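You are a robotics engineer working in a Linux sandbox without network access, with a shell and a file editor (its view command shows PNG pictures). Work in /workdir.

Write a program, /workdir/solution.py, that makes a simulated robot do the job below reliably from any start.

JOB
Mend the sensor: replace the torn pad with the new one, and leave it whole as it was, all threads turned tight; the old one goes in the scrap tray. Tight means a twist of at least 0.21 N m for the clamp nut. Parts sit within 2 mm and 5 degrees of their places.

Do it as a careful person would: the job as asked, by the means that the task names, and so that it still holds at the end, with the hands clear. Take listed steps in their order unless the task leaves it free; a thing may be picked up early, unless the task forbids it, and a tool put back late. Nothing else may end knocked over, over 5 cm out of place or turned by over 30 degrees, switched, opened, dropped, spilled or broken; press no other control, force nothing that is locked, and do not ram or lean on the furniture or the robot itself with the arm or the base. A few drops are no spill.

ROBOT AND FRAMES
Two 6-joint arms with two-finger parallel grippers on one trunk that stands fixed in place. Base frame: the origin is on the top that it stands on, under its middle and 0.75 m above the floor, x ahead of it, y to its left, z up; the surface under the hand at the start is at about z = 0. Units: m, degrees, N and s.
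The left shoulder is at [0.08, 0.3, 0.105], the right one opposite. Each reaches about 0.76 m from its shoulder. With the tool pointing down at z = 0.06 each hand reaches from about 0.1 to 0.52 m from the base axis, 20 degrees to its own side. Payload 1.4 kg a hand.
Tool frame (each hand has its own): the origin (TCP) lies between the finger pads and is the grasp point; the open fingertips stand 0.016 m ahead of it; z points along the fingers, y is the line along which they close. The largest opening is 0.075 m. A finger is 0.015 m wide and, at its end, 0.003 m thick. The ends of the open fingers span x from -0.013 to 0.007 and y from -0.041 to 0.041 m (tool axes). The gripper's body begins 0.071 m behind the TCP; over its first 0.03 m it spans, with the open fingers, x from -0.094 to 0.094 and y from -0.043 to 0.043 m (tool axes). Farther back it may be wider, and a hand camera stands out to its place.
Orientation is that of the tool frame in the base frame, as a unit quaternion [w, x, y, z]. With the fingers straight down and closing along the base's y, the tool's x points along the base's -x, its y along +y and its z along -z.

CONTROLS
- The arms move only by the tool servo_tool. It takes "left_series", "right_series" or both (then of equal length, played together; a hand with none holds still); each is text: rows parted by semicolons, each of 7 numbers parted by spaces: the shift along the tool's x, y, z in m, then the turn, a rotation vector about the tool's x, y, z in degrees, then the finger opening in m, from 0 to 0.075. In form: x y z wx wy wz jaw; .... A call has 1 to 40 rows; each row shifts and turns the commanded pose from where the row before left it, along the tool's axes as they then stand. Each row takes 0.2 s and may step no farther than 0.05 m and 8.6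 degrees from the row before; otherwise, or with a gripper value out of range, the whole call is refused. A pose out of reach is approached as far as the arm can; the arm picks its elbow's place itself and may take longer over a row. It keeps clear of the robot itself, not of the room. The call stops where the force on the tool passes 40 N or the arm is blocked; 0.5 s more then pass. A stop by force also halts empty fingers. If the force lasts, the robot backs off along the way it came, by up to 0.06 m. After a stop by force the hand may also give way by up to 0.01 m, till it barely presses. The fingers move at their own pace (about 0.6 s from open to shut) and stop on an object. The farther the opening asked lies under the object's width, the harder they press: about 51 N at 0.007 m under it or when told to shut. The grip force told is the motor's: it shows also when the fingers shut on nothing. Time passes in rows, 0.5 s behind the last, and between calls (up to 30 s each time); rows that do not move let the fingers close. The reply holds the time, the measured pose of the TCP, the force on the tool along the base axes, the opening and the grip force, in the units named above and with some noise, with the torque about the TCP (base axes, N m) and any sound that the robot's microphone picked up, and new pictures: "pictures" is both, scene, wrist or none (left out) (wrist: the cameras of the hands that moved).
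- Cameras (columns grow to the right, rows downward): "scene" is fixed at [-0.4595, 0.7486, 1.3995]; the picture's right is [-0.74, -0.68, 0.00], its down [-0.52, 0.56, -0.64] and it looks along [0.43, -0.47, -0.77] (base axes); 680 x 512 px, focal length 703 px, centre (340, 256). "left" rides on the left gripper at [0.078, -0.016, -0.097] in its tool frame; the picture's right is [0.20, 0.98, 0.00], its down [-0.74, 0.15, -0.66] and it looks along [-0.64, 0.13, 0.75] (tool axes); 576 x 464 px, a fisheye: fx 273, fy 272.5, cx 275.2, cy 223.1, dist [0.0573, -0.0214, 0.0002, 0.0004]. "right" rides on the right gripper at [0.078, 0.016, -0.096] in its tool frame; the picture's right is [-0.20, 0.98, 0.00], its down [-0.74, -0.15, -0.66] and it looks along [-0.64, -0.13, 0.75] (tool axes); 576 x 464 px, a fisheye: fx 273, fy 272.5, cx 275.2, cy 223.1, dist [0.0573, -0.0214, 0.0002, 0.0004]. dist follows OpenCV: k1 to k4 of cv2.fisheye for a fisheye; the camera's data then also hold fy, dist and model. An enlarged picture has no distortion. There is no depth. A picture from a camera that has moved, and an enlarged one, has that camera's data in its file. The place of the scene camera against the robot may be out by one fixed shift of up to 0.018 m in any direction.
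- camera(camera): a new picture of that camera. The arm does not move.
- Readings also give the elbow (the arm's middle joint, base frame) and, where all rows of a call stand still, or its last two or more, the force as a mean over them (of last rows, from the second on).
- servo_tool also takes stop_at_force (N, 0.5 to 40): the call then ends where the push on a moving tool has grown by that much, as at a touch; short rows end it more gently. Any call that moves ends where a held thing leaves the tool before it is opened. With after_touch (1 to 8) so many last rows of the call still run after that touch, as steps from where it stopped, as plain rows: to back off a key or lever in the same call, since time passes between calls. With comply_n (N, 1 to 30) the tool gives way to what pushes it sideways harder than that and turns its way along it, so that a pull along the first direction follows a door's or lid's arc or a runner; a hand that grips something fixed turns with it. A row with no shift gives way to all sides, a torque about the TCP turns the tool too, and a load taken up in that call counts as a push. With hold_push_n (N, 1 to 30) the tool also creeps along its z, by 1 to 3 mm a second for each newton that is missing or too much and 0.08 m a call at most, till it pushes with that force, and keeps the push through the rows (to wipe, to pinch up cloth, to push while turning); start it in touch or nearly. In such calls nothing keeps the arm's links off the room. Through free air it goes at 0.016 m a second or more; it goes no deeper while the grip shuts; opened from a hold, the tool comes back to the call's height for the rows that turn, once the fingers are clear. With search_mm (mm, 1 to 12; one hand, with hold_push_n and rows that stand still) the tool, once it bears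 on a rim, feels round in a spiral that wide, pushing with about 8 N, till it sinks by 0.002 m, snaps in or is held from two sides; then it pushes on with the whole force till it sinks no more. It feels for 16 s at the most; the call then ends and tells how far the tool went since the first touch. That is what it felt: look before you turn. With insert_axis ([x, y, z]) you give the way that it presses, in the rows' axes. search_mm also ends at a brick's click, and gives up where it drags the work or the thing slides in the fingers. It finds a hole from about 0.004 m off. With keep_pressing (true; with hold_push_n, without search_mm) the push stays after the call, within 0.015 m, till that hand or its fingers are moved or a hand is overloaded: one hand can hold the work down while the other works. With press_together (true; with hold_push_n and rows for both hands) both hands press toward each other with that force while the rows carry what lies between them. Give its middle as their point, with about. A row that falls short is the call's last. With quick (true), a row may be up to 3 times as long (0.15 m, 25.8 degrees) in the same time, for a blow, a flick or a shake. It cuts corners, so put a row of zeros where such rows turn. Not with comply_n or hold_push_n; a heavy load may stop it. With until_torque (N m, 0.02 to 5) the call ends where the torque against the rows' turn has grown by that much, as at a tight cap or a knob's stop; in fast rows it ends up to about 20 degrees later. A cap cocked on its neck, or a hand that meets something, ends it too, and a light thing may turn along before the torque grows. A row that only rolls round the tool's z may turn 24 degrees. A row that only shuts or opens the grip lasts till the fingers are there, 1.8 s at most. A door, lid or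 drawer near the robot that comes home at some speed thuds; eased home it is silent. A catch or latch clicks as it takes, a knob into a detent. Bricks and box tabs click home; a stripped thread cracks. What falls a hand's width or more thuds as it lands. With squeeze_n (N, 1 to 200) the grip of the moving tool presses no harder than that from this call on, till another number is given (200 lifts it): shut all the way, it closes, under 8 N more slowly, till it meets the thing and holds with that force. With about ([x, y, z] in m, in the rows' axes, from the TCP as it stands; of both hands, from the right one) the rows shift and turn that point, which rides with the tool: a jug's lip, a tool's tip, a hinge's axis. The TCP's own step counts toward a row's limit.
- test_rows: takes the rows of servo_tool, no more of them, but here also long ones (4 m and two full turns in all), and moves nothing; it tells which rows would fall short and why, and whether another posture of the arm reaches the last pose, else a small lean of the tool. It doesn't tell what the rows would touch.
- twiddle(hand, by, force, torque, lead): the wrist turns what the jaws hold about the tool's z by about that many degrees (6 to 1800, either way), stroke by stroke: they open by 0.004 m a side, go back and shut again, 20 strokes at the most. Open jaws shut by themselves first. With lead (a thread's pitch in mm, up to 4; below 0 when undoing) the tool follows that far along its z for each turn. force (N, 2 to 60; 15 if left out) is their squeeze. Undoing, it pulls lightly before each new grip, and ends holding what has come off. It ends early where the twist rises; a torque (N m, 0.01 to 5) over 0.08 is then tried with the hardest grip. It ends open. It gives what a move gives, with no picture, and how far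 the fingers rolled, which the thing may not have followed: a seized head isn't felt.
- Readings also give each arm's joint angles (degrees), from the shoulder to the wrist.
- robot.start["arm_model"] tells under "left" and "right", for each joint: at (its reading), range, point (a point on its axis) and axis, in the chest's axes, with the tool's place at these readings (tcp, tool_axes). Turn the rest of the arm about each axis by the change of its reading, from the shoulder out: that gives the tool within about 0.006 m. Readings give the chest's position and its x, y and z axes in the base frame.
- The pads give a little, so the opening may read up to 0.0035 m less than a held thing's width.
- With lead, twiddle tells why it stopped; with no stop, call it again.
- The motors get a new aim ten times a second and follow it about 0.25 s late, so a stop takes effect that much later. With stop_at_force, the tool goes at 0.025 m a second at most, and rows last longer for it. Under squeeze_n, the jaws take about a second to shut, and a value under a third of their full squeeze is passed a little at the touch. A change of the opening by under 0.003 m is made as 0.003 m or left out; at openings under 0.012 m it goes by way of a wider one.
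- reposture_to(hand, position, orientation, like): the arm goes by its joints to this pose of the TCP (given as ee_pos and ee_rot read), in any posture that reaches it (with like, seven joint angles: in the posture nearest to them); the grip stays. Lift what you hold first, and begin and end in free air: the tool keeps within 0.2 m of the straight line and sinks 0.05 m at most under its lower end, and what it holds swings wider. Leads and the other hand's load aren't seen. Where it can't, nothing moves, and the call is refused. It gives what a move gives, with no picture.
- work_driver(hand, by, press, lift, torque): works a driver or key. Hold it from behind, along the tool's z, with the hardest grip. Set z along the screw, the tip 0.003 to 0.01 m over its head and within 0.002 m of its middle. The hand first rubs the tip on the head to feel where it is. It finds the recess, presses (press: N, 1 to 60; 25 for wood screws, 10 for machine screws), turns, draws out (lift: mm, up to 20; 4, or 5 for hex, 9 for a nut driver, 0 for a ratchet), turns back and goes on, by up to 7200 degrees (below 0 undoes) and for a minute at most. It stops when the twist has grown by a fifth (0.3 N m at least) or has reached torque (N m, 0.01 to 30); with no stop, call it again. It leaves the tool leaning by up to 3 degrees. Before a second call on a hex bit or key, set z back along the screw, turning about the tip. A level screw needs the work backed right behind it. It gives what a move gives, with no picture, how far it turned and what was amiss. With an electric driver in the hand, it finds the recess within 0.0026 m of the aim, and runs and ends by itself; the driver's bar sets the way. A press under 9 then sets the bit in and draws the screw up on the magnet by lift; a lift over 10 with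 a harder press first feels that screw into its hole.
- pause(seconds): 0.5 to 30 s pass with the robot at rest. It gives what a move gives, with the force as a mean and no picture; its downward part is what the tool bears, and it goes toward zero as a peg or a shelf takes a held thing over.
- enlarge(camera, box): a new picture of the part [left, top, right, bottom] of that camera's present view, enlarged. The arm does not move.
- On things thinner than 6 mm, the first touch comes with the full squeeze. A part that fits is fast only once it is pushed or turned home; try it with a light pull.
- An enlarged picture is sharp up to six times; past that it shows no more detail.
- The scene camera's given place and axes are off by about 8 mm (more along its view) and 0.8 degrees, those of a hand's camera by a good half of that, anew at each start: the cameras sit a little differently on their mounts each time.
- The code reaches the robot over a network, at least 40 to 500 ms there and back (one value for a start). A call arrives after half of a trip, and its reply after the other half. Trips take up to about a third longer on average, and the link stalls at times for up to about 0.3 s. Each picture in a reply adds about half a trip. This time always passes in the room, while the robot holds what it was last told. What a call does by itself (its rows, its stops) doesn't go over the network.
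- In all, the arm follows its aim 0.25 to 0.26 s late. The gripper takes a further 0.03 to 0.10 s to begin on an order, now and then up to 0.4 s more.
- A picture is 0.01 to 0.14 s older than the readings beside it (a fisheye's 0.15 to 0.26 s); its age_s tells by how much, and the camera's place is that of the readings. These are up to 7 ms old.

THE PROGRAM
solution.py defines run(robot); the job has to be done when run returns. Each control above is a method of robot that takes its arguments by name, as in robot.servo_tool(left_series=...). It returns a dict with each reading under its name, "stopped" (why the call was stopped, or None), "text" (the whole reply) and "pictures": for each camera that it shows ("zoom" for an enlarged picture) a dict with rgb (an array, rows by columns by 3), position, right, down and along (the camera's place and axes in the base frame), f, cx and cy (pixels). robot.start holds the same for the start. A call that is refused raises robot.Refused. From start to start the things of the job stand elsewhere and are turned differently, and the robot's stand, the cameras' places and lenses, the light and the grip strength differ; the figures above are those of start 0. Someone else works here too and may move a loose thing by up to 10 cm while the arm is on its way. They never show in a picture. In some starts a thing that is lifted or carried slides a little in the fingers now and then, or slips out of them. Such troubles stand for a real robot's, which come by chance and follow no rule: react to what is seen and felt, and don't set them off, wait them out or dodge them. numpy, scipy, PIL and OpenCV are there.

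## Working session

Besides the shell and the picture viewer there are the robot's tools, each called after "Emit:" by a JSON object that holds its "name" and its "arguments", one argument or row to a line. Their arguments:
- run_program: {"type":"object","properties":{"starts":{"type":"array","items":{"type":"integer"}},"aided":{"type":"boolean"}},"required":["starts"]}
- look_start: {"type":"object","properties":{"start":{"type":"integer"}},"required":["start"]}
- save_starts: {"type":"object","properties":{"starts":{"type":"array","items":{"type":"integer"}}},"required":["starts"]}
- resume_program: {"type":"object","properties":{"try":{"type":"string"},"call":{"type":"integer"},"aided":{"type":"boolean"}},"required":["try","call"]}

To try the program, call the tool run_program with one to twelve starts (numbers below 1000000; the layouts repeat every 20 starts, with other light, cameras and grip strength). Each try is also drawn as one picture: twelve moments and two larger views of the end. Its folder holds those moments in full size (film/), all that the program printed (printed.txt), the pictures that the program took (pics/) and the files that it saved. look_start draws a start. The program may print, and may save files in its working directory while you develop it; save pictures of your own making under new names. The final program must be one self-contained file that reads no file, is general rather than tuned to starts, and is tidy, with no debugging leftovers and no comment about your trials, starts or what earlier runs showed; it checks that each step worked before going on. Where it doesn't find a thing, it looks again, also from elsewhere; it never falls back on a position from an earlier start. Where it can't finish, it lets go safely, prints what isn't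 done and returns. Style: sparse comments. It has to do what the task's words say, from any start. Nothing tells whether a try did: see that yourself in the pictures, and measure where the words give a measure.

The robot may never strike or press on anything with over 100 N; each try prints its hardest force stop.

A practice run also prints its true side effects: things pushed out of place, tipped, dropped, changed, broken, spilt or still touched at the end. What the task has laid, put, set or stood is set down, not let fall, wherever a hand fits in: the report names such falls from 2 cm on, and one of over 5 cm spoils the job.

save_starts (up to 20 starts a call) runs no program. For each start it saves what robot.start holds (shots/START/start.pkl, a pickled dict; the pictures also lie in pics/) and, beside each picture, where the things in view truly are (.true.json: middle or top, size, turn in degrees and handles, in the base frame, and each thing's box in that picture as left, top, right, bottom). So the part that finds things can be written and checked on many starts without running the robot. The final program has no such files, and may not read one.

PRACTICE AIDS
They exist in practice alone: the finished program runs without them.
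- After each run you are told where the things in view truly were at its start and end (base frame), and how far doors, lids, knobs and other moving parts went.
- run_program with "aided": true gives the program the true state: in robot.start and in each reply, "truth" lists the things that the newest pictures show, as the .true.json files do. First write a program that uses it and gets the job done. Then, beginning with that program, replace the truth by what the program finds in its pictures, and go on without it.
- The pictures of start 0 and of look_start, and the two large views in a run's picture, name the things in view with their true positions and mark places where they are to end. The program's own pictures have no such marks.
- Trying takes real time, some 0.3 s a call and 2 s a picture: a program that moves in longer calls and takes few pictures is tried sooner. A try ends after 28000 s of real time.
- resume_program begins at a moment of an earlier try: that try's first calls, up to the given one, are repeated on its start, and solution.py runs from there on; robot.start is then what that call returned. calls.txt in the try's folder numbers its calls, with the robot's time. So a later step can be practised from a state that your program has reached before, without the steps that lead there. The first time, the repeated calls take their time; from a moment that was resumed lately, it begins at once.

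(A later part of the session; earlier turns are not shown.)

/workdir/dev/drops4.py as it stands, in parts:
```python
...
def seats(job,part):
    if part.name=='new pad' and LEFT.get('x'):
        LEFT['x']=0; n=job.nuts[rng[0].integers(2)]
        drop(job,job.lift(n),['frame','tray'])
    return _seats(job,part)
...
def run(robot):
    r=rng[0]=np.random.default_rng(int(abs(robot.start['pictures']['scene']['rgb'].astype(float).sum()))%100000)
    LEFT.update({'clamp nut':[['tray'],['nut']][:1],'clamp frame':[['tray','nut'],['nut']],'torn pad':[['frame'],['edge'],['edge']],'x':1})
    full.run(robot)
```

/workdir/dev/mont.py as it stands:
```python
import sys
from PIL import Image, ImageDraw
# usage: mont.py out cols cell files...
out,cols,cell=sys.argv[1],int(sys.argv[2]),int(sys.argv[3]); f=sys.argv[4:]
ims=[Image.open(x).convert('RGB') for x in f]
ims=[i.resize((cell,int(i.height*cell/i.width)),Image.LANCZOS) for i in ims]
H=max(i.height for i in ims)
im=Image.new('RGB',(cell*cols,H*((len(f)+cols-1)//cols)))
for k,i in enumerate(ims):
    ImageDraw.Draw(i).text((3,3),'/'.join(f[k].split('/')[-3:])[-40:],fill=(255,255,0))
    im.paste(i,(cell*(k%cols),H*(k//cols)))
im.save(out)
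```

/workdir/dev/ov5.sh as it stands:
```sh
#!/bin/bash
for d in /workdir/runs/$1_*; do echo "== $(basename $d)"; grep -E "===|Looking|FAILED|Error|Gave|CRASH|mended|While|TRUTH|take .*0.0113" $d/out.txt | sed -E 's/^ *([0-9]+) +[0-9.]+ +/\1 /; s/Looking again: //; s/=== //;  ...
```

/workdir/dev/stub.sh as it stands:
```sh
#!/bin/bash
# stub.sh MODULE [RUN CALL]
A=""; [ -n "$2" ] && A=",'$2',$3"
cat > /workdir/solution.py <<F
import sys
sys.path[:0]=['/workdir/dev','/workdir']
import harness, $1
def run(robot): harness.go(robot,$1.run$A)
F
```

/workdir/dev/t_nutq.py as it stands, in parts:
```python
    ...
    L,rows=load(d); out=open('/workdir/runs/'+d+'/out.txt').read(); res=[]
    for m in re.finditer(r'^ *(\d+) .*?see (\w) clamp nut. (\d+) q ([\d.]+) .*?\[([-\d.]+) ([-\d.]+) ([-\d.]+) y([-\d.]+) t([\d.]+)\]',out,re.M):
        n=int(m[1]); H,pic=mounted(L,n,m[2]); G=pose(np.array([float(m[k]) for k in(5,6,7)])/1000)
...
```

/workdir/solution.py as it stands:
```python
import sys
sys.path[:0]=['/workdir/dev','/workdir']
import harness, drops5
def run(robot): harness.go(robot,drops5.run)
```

```bash
cd /workdir; sed -i "s/        drop(job,job.lift(n),\['frame','tray'\])/        drop(job,job.lift(n),['frame','tray']); raise Retry('dev: no drop')/" dev/drops4.py; sed -i "s/'torn pad':\[\['frame'\],\['edge'\],\['edge'\]\]/'torn pad':[['frame'],['edge']]/" dev/drops4.py; tail -12 dev/drops4.py | cut -c1-160; dev/stub.sh drops4; cp sol.py dev/sol_v12.py
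```

```text
Job.hover=hover
_seats=Job.seats
def seats(job,part):
    if part.name=='new pad' and LEFT.get('x'):
        LEFT['x']=0; n=job.nuts[rng[0].integers(2)]
        drop(job,job.lift(n),['frame','tray']); raise Retry('dev: no drop')
    return _seats(job,part)
Job.seats=seats
def run(robot):
    r=rng[0]=np.random.default_rng(int(abs(robot.start['pictures']['scene']['rgb'].astype(float).sum()))%100000)
    LEFT.update({'clamp nut':[['tray'],['nut']][:1],'clamp frame':[['tray','nut'],['nut']],'torn pad':[['frame'],['edge']],'x':1})
    full.run(robot)
```

Emit:
{"name": "run_program", "arguments": {
  "starts": [132,126,129,135],
  "aided": true
}}

```text
start 132: the program ran to its end; ended at 748 s after 310 calls; force stops 9, the hardest at 43 N; side effects: none; picture: runs/036_start132/film.png
truly, at the start (base frame, m): touch sensor middle [0.164, -0.037, 0.032], turned -60.0 degrees; pad middle [0.272, 0.297, 0.017], turned 62.0 degrees; clamp frame middle [0.164, -0.037, 0.052], turned -60.0 degrees; clamp nut middle [0.141, 0.003, 0.063], turned -60.0 degrees; clamp nut middle [0.187, -0.077, 0.063], turned -60.0 degrees; torn pad middle [0.164, -0.037, 0.052], turned -60.0 degrees; scrap top [0.315, -0.282, 0.004], turned -94.0 degrees; scrap tray middle [0.315, -0.282, 0.013], turned -94.0 degrees; small white box middle [0.481, 0.401, 0.034], turned -90.0 degrees; kitting board middle [0.263, 0.225, 0.004], turned -99.0 degrees; violet test lamp middle [0.436, -0.536, 0.042], turned 142.0 degrees; test lamp switch middle [0.417, -0.561, 0.03], turned to 7.0 degrees (shut -7.0, open 7.0); leaflet middle [0.509, -0.014, 0.133], turned -92.0 degrees; mailer box lid middle [0.74, -0.097, 0.075], turned to -0.0 degrees (shut 0.0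, open 125.0); tracker power switch middle [0.445, -0.7, 0.051], turned to -7.0 degrees (shut -7.0, open 7.0); blue marker box middle [0.665, -0.62, 0.034], turned -102.0 degrees
truly, at the end (base frame, m): touch sensor middle [0.164, -0.037, 0.032], turned -60.0 degrees; pad middle [0.272, 0.297, 0.017], turned 62.0 degrees; clamp frame middle [0.164, -0.037, 0.052], turned -60.0 degrees; clamp nut middle [0.141, 0.003, 0.063], turned -60.0 degrees; clamp nut middle [0.292, -0.242, 0.012], turned 106.0 degrees; torn pad middle [0.164, -0.037, 0.052], turned -60.0 degrees; scrap top [0.322, -0.295, 0.004], turned -89.0 degrees; scrap tray middle [0.322, -0.295, 0.013], turned -89.0 degrees; test lamp switch middle [0.417, -0.561, 0.03], turned to 7.0 degrees (shut -7.0, open 7.0); kitting board middle [0.263, 0.225, 0.004], turned -99.0 degrees; violet test lamp middle [0.436, -0.536, 0.042], turned 142.0 degrees; table scale tare button middle [0.194, 0.67, 0.019], slid to -0.0 (shut 0.0, open 0.002); small white box middle [0.481, 0.401, 0.034], turned -90.0 degrees; grey lead middle [0.076, -0.644, 0.011]; table scale middle [0.28, 0.725, 0.009], turned -90.0 degrees; grey plug middle [-0.022, -0.62, 0.015], turned -90.0 degrees
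truly, parts that move: test lamp switch turns from -7 (shut) to 7 (open) degrees: 7 at the start, 7 to 7 on the way, 7 at the end; mailer box lid turns from 0 (shut) to 125 (open) degrees: -0 at the start, -0 to -0 on the way, -0 at the end; tracker power switch turns from -7 (shut) to 7 (open) degrees: -7 at the start, -7 to -7 on the way, -7 at the end; table scale tare button slides from 0 (shut) to 2 (open) mm: -0 at the start, -0 to -0 on the way, -0 at the end

start 126: the program ran to its end; ended at 885 s after 395 calls; force stops 0; side effects: none; picture: runs/036_start126/film.png
truly, at the start (base frame, m): touch sensor middle [0.319, -0.09, 0.032], turned -130.0 degrees; pad middle [0.415, 0.252, 0.017], turned -113.0 degrees; clamp frame middle [0.319, -0.09, 0.052], turned -130.0 degrees; clamp nut middle [0.349, -0.054, 0.063], turned -130.0 degrees; clamp nut middle [0.29, -0.125, 0.063], turned -130.0 degrees; torn pad middle [0.319, -0.09, 0.052], turned -130.0 degrees; scrap top [0.319, -0.322, 0.004], turned -66.0 degrees; scrap tray middle [0.319, -0.322, 0.013], turned -66.0 degrees; kitting board middle [0.384, 0.197, 0.004], turned -79.0 degrees; small white box middle [0.531, 0.351, 0.034], turned -90.0 degrees; leaflet middle [0.547, -0.122, 0.133], turned -85.0 degrees; violet test lamp middle [0.486, -0.586, 0.042], turned 142.0 degrees; test lamp switch middle [0.467, -0.611, 0.03], turned to 7.0 degrees (shut -7.0, open 7.0); table scale middle [0.33, 0.675, 0.009], turned -90.0 degrees; mailer box lid middle [0.79, -0.147, 0.075], turned to -0.0 degrees (shut 0.0, open 125.0)
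truly, at the end (base frame, m): touch sensor middle [0.319, -0.09, 0.032], turned -130.0 degrees; pad middle [0.415, 0.252, 0.017], turned -113.0 degrees; clamp frame middle [0.319, -0.09, 0.052], turned -130.0 degrees; clamp nut middle [0.349, -0.054, 0.063], turned -130.0 degrees; clamp nut middle [0.34, -0.313, 0.012], turned -120.0 degrees; torn pad middle [0.319, -0.09, 0.052], turned -130.0 degrees; scrap top [0.379, -0.31, 0.004], turned -70.0 degrees; table scale tare button middle [0.244, 0.62, 0.019], slid to -0.0 (shut 0.0, open 0.002); scrap tray middle [0.379, -0.31, 0.013], turned -70.0 degrees; grey lead middle [0.126, -0.694, 0.011]; table scale middle [0.33, 0.675, 0.009], turned -90.0 degrees; kitting board middle [0.384, 0.197, 0.004], turned -79.0 degrees; grey plug middle [0.028, -0.67, 0.015], turned -90.0 degrees; test lamp switch middle [0.467, -0.611, 0.03], turned to 7.0 degrees (shut -7.0, open 7.0); small white box middle [0.531, 0.351, 0.034], turned -90.0 degrees; violet test lamp middle [0.486, -0.586, 0.042], turned 142.0 degrees
truly, parts that move: test lamp switch turns from -7 (shut) to 7 (open) degrees: 7 at the start, 7 to 7 on the way, 7 at the end; mailer box lid turns from 0 (shut) to 125 (open) degrees: -0 at the start, -0 to -0 on the way, -0 at the end; table scale tare button slides from 0 (shut) to 2 (open) mm: -0 at the start, -0 to -0 on the way, -0 at the end

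start 129: the program ran to its end; ended at 1677 s after 829 calls; force stops 0; side effects: none; picture: runs/036_start129/film.png
truly, at the start (base frame, m): touch sensor middle [0.215, -0.018, 0.032], turned -131.0 degrees; pad middle [0.273, 0.138, 0.009], turned 25.0 degrees; clamp frame middle [0.215, -0.018, 0.052], turned -131.0 degrees; clamp nut middle [0.245, 0.016, 0.063], turned -131.0 degrees; clamp nut middle [0.185, -0.053, 0.063], turned -131.0 degrees; torn pad middle [0.215, -0.018, 0.052], turned -131.0 degrees; scrap top [0.258, -0.347, 0.004], turned -95.0 degrees; small white box middle [0.481, 0.351, 0.034], turned -90.0 degrees; kitting board middle [0.295, 0.286, 0.004], turned -111.0 degrees; leaflet middle [0.504, -0.055, 0.133], turned -93.0 degrees; scrap tray middle [0.258, -0.347, 0.013], turned -95.0 degrees; mailer box lid middle [0.74, -0.147, 0.075], turned to -0.0 degrees (shut 0.0, open 125.0); violet test lamp middle [0.436, -0.586, 0.042], turned 142.0 degrees; large mailer box middle [0.772, -0.148, 0.041], turned -91.0 degrees; test lamp switch middle [0.417, -0.611, 0.03], turned to 7.0 degrees (shut -7.0, open 7.0); table scale middle [0.28, 0.675, 0.009], turned -90.0 degrees
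truly, at the end (base frame, m): touch sensor middle [0.215, -0.019, 0.032], turned -131.0 degrees; pad middle [0.216, -0.019, 0.052], turned -131.0 degrees; clamp frame middle [0.215, -0.019, 0.051], turned -131.0 degrees; clamp nut middle [0.245, 0.016, 0.063], turned 101.0 degrees; clamp nut middle [0.185, -0.054, 0.063], turned -36.0 degrees; torn pad middle [0.259, -0.35, 0.013], turned -120.0 degrees; scrap top [0.258, -0.347, 0.004], turned -95.0 degrees; scrap tray middle [0.258, -0.347, 0.013], turned -95.0 degrees; table scale tare button middle [0.194, 0.62, 0.019], slid to -0.0 (shut 0.0, open 0.002); kitting board middle [0.295, 0.286, 0.004], turned -111.0 degrees; table scale middle [0.28, 0.675, 0.009], turned -90.0 degrees; test lamp switch middle [0.417, -0.611, 0.03], turned to 7.0 degrees (shut -7.0, open 7.0); violet test lamp middle [0.436, -0.586, 0.042], turned 142.0 degrees; small white box middle [0.481, 0.351, 0.034], turned -90.0 degrees; grey lead middle [0.076, -0.694, 0.011]; grey plug middle [-0.022, -0.67, 0.015], turned -90.0 degrees
truly, parts that move: mailer box lid turns from 0 (shut) to 125 (open) degrees: -0 at the start, -0 to -0 on the way, -0 at the end; test lamp switch turns from -7 (shut) to 7 (open) degrees: 7 at the start, 7 to 7 on the way, 7 at the end; table scale tare button slides from 0 (shut) to 2 (open) mm: -0 at the start, -0 to -0 on the way, -0 at the end; tracker power switch turns from -7 (shut) to 7 (open) degrees: -7 at the start, -7 to -7 on the way, -7 at the end; log key slides from 0 (shut) to 5 (open) mm: -0 at the start, -0 to -0 on the way, -0 at the end

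start 135: the program ran to its end; ended at 1605 s after 863 calls; force stops 0; side effects: none; picture: runs/036_start135/film.png
truly, at the start (base frame, m): touch sensor middle [0.235, 0.011, 0.032], turned -65.0 degrees; pad middle [0.287, 0.405, 0.016], turned -14.0 degrees; clamp frame middle [0.235, 0.012, 0.052], turned -65.0 degrees; clamp nut middle [0.216, 0.053, 0.063], turned -65.0 degrees; clamp nut middle [0.254, -0.03, 0.063], turned -65.0 degrees; torn pad middle [0.235, 0.011, 0.052], turned -65.0 degrees; scrap top [0.325, -0.217, 0.004], turned -103.0 degrees; scrap tray middle [0.325, -0.217, 0.013], turned -103.0 degrees; kitting board middle [0.254, 0.312, 0.004], turned -68.0 degrees; leaflet middle [0.494, 0.122, 0.133], turned -92.0 degrees; small white box middle [0.481, 0.451, 0.034], turned -90.0 degrees; violet test lamp middle [0.436, -0.486, 0.042], turned 142.0 degrees; test lamp switch middle [0.417, -0.511, 0.03], turned to 7.0 degrees (shut -7.0, open 7.0); tracker power switch middle [0.445, -0.65, 0.051], turned to -7.0 degrees (shut -7.0, open 7.0); blue marker box middle [0.665, -0.57, 0.034], turned -102.0 degrees; log key middle [0.445, -0.7, 0.048], slid to -0.0 (shut 0.0, open 0.005)
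truly, at the end (base frame, m): touch sensor middle [0.235, 0.011, 0.032], turned -65.0 degrees; pad middle [0.235, 0.011, 0.052], turned -65.0 degrees; clamp frame middle [0.235, 0.011, 0.051], turned -65.0 degrees; clamp nut middle [0.216, 0.053, 0.063], turned 110.0 degrees; clamp nut middle [0.255, -0.03, 0.063], turned 150.0 degrees; torn pad middle [0.325, -0.218, 0.013], turned 120.0 degrees; scrap top [0.325, -0.217, 0.004], turned -103.0 degrees; kitting board middle [0.254, 0.312, 0.004], turned -68.0 degrees; test lamp switch middle [0.417, -0.511, 0.03], turned to 7.0 degrees (shut -7.0, open 7.0); grey lead middle [0.076, -0.594, 0.011]; violet test lamp middle [0.436, -0.486, 0.042], turned 142.0 degrees; scrap tray middle [0.325, -0.217, 0.013], turned -103.0 degrees; small white box middle [0.481, 0.451, 0.034], turned -90.0 degrees; grey plug middle [-0.022, -0.57, 0.015], turned -90.0 degrees; table scale tare button middle [0.194, 0.72, 0.019], slid to -0.0 (shut 0.0, open 0.002); yellow lead middle [0.075, -0.688, 0.011]
truly, parts that move: test lamp switch turns from -7 (shut) to 7 (open) degrees: 7 at the start, 7 to 7 on the way, 7 at the end; tracker power switch turns from -7 (shut) to 7 (open) degrees: -7 at the start, -7 to -7 on the way, -7 at the end; log key slides from 0 (shut) to 5 (open) mm: -0 at the start, -0 to -0 on the way, -0 at the end; table scale tare button slides from 0 (shut) to 2 (open) mm: -0 at the start, -0 to -0 on the way, -0 at the end; mailer box lid turns from 0 (shut) to 125 (open) degrees: -0 at the start, -0 to -0 on the way, -0 at the end; calibration key slides from 0 (shut) to 5 (open) mm: -0 at the start, -0 to -0 on the way, -0 at the end
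```

```bash
cd /workdir; dev/ov5.sh 036
```

```text
== 036_start126
106 DROP nut on tray ;tray 0.319, -0.322;nut slip;3 noclose nut;the right hand met something;nut slip;5 noclose nut;the right hand met something;3 noclose nut;Gave up: a step went wrong again and again. Not done: lay nut on the table, BAR;
== 036_start129
268 DROP frame on tray ;tray 0.258, -0.347;frame slip;323 DROP torn pad on frame ;tray 0.258, -0.347;the torn pad slip;347 DROP torn pad on edge ;tray 0.258, -0.347;the torn pad slip;dev: no drop;The sensor is mended.;
== 036_start132
112 DROP nut on tray ;tray 0.315, -0.282;nut slip;noclose nut;3 the right arm was stopped: stopped in row 7 (right hand): the force on the tool passed its;noclose nut;2 the right arm was stopped: stopped in row 7 (right hand): the force on the tool passed its;noclose nut;the right arm was stopped: stopped in row 7 (right hand): the force on the tool passed its;noclose nut;the right arm was stopped: stopped in row 6 (right hand): the force on the tool passed its;noclose nut;2 the right arm was stopped: stopped in row 7 (right hand): the force on the tool passed its;Gave up: a step went wrong again and again. Not done: lay nut on the table, BAR;
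== 036_start135
112 DROP nut on tray ;tray 0.325, -0.217;nut slip;283 DROP frame on tray ;tray 0.325, -0.217;frame slip;309 DROP frame on nut ;frame slip;380 DROP torn pad on frame ;tray 0.325, -0.217;the torn pad slip;405 DROP torn pad on edge ;tray 0.325, -0.217;the torn pad slip;dev: no drop;The sensor is mended.;
```

```bash
cd /workdir; for s in 132 126; do grep -E "grip 24|take |TRUTH|Looking|see . scrap|settle" runs/036_start$s/out.txt | awk '/TRUTH/{n++} n>=1' | sed 's/  */ /g; s/lag \[[^]]*\]//; s/ M \[.*//; s/ clamp nut. / /; s/innov \[[^]]*\]//; s/settle \[[^]]*\] 0.0008 ->/settle/; s/Looking again: the//; s/ cpu.*//; s/^ *\([0-9]*\) [0-9.]* /\1 /' | cut -c1-100 | head -21; echo; done; a=runs/036_start132; b=runs/036_start126; python dev/mont.py pics/m.png 4 300 $(ls $a/s01[2-6]*.jpg | sed -n '2p;4p;5p;9p') $(ls $b/s01[1-6]*.jpg | sed -n '2p;4p;5p;9p')
```

```text
119 TRUTH [('clamp nut', [0.141, 0.003, 0.063], 0), ('clamp nut', [0.29, -0.231, 0.012], 0), ('scrap
 clamp nut slipped out of the fingers
127 see r scrap tray 8  [310.8 -289.2 -0.0 y87.0 t0.0]
129 take right [285.9 -236.6 23.4 y-74.8 t179.4] 0.0275
136 settle at [283.6 -235.4 21.4 y-0.2 t0.4]  w 44.9 F [-2.3 -1.3 0.8]
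137 grip 24.0 at [283.2 -235.4 21.5 y-0.2 t0.4]  w 29.5 F [2.2 0.1 3.4]
 fingers did not close on the clamp nut
146 see r scrap tray 8  [318.1 -293.2 -0.0 y90.0 t0.0]
148 take right [286.6 -238.6 21.8 y-142.8 t178.8] 0.0275
 right arm was stopped: stopped in row 7 (right hand): the force on the tool passed its limit at 41 
157 take right [285.5 -238.7 22.0 y-167.5 t179.2] 0.0275
 right arm was stopped: stopped in row 7 (right hand): the force on the tool passed its limit at 40 
166 take right [286.4 -239.4 23.3 y-75.6 t179.6] 0.0275
 right arm was stopped: stopped in row 7 (right hand): the force on the tool passed its limit at 41 
175 take right [284.3 -236.7 22.5 y-141.2 t179.0] 0.0275
183 settle at [283.5 -234.8 21.5 y0.3 t1.2]  w 44.5 F [ 4.1 0.2 -0.1]
184 grip 24.0 at [283.3 -234.9 21.4 y0.3 t1.3]  w 29.5 F [-1.6 -0.7 -1.7]
 fingers did not close on the clamp nut
193 see r scrap tray 8  [315.7 -293.0 -0.0 y90.0 t0.0]
195 take right [285.2 -238.4 22.2 y-129.6 t178.6] 0.0275
 right arm was stopped: stopped in row 7 (right hand): the force on the tool passed its limit at 43 

112 TRUTH [('clamp nut', [0.349, -0.054, 0.063], 0), ('clamp nut', [0.287, -0.334, 0.012], 180), ('s
 clamp nut slipped out of the fingers
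120 see r scrap tray 8  [339.2 -319.2 -0.0 y117.0 t0.0]
122 take right [311.2 -324.6 22.4 y40.0 t145.0] 0.0275
130 settle at [306.4 -325.1 30.5 y40.7 t36.1]  w 44.9 F [-0.2 -0.4 4.9]
 fingers did not close on the clamp nut
141 see r scrap tray 8  [334.1 -317.8 0.0 y114.0 t0.0]
143 take right [286.3 -313.9 22.7 y-60.0 t142.0] 0.0275
150 settle at [288.4 -311.0 22.4 y-59.9 t37.7]  w 44.1 F [0.5 0.4 1.7]
151 grip 24.0 at [291.1 -310.4 22.5 y-60.3 t38.0]  w 29.6 F [0.8 0.1 1.3]
 fingers did not close on the clamp nut
161 see r scrap tray 8  [337.7 -312.4 -0.0 y117.0 t0.0]
163 take right [304.3 -314.7 22.8 y40.0 t142.0] 0.0275
170 settle at [298.8 -316.6 37.7 y40.9 t40.0]  w 44.7 F [-0.5 0.1 2. ]
 fingers did not close on the clamp nut
181 see r scrap tray 8  [334.6 -312.0 0.0 y120.0 t0.0]
183 take right [298.4 -331.5 22.9 y-60.0 t145.0] 0.0275
 right hand met something
196 take right [286.4 -311.3 22.9 y120.0 t142.0] 0.0275
204 settle at [292.2 -311.4 31.7 y119.2 t38.1]  w 44.7 F [-0.6 0.3 1. ]
205 grip 24.0 at [292.2 -311.4 31.8 y119.2 t38.2]  w 24.8 F [1.8 1.3 3.2]
```

View /workdir/pics/m.png

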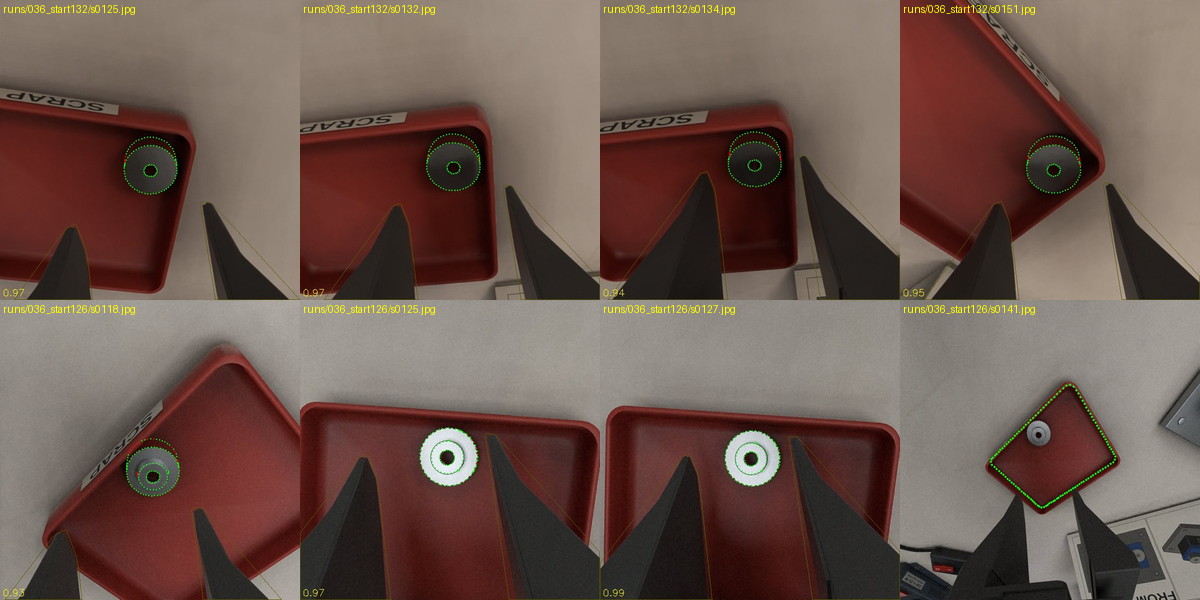

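```bash
cd /workdir; ls; ls dev; wc -l src/*; cat solution.py | head -20; ls runs | tail -8
```

```text
__pycache__
dev
pics
runs
shots
sol.py
solution.py
src
src_v1
src_v11
src_v2
src_v3
src_v4
src_v5
src_v6
src_v9
start0
__pycache__
base.py
build.sh
bund2.py
bundle.py
dbg.py
drops.py
drops2.py
drops3.py
drops4.py
drops5.py
e1.py
e2.py
e3.py
e4.py
e5.py
e6.py
e7.py
e8.py
ed.py
ex.py
fing.py
flip.pkl
full.py
geo1.py
geo2.pkl
geo2.py
geo3.pkl
geo3.py
harness.py
kin1.py
kin2.py
lag.py
lay.py
lg.sh
m0.png
m1.png
m2.png
m3.png
mont.py
nA.pkl
nB.pkl
nC.pkl
nD.pkl
nE.pkl
nF.pkl
nG.pkl
odd.pkl
ov.sh
ov5.sh
r.pkl
rA.pkl
rB.pkl
side.pkl
side_best.pkl
sight.pkl
sol_v10.py
sol_v11.py
sol_v12.py
sol_v6.py
sol_v7.py
sol_v8.py
sol_v9.py
stub.sh
sum.sh
t_back.py
t_bias.py
t_boss.py
t_calls.py
t_close.py
t_collect.py
t_drop.py
t_feel.py
t_fing.py
t_fl.py
t_flip.py
t_flip2.py
t_flip3.py
t_flip4.py
t_flip5.py
t_fold.py
t_hole.py
t_hyp.py
t_hyp2.py
t_in2.py
t_ins.py
t_lab.py
t_lab2.py
t_lag.py
t_land.py
t_leaf.py
t_nut.py
t_nutq.py
t_nutq2.py
t_odd.py
t_odd2.py
t_odd3.py
t_one.py
t_pad.py
t_pad2.py
t_pad3.py
t_pad5.py
t_plan.py
t_re.py
t_rel.py
t_replay.py
t_search.py
t_side.py
t_side2.py
t_side3.py
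t_side4.py
t_slide.py
t_sq.py
t_tear.py
t_tear2.py
t_turn.py
t_wide.py
t_wide2.py
tear.pkl
vis.py
x_drops.py
x_drops3.py
z.png
  109 src/10_geometry.py
  246 src/20_vision.py
   77 src/30_models.py
  168 src/35_search.py
  296 src/40_hand.py
  372 src/50_things.py
  694 src/60_job.py
 1962 total
import sys
sys.path[:0]=['/workdir/dev','/workdir']
import harness, drops4
def run(robot): harness.go(robot,drops4.run)
035_start126
035_start129
035_start132
035_start135
036_start126
036_start129
036_start132
036_start135
```

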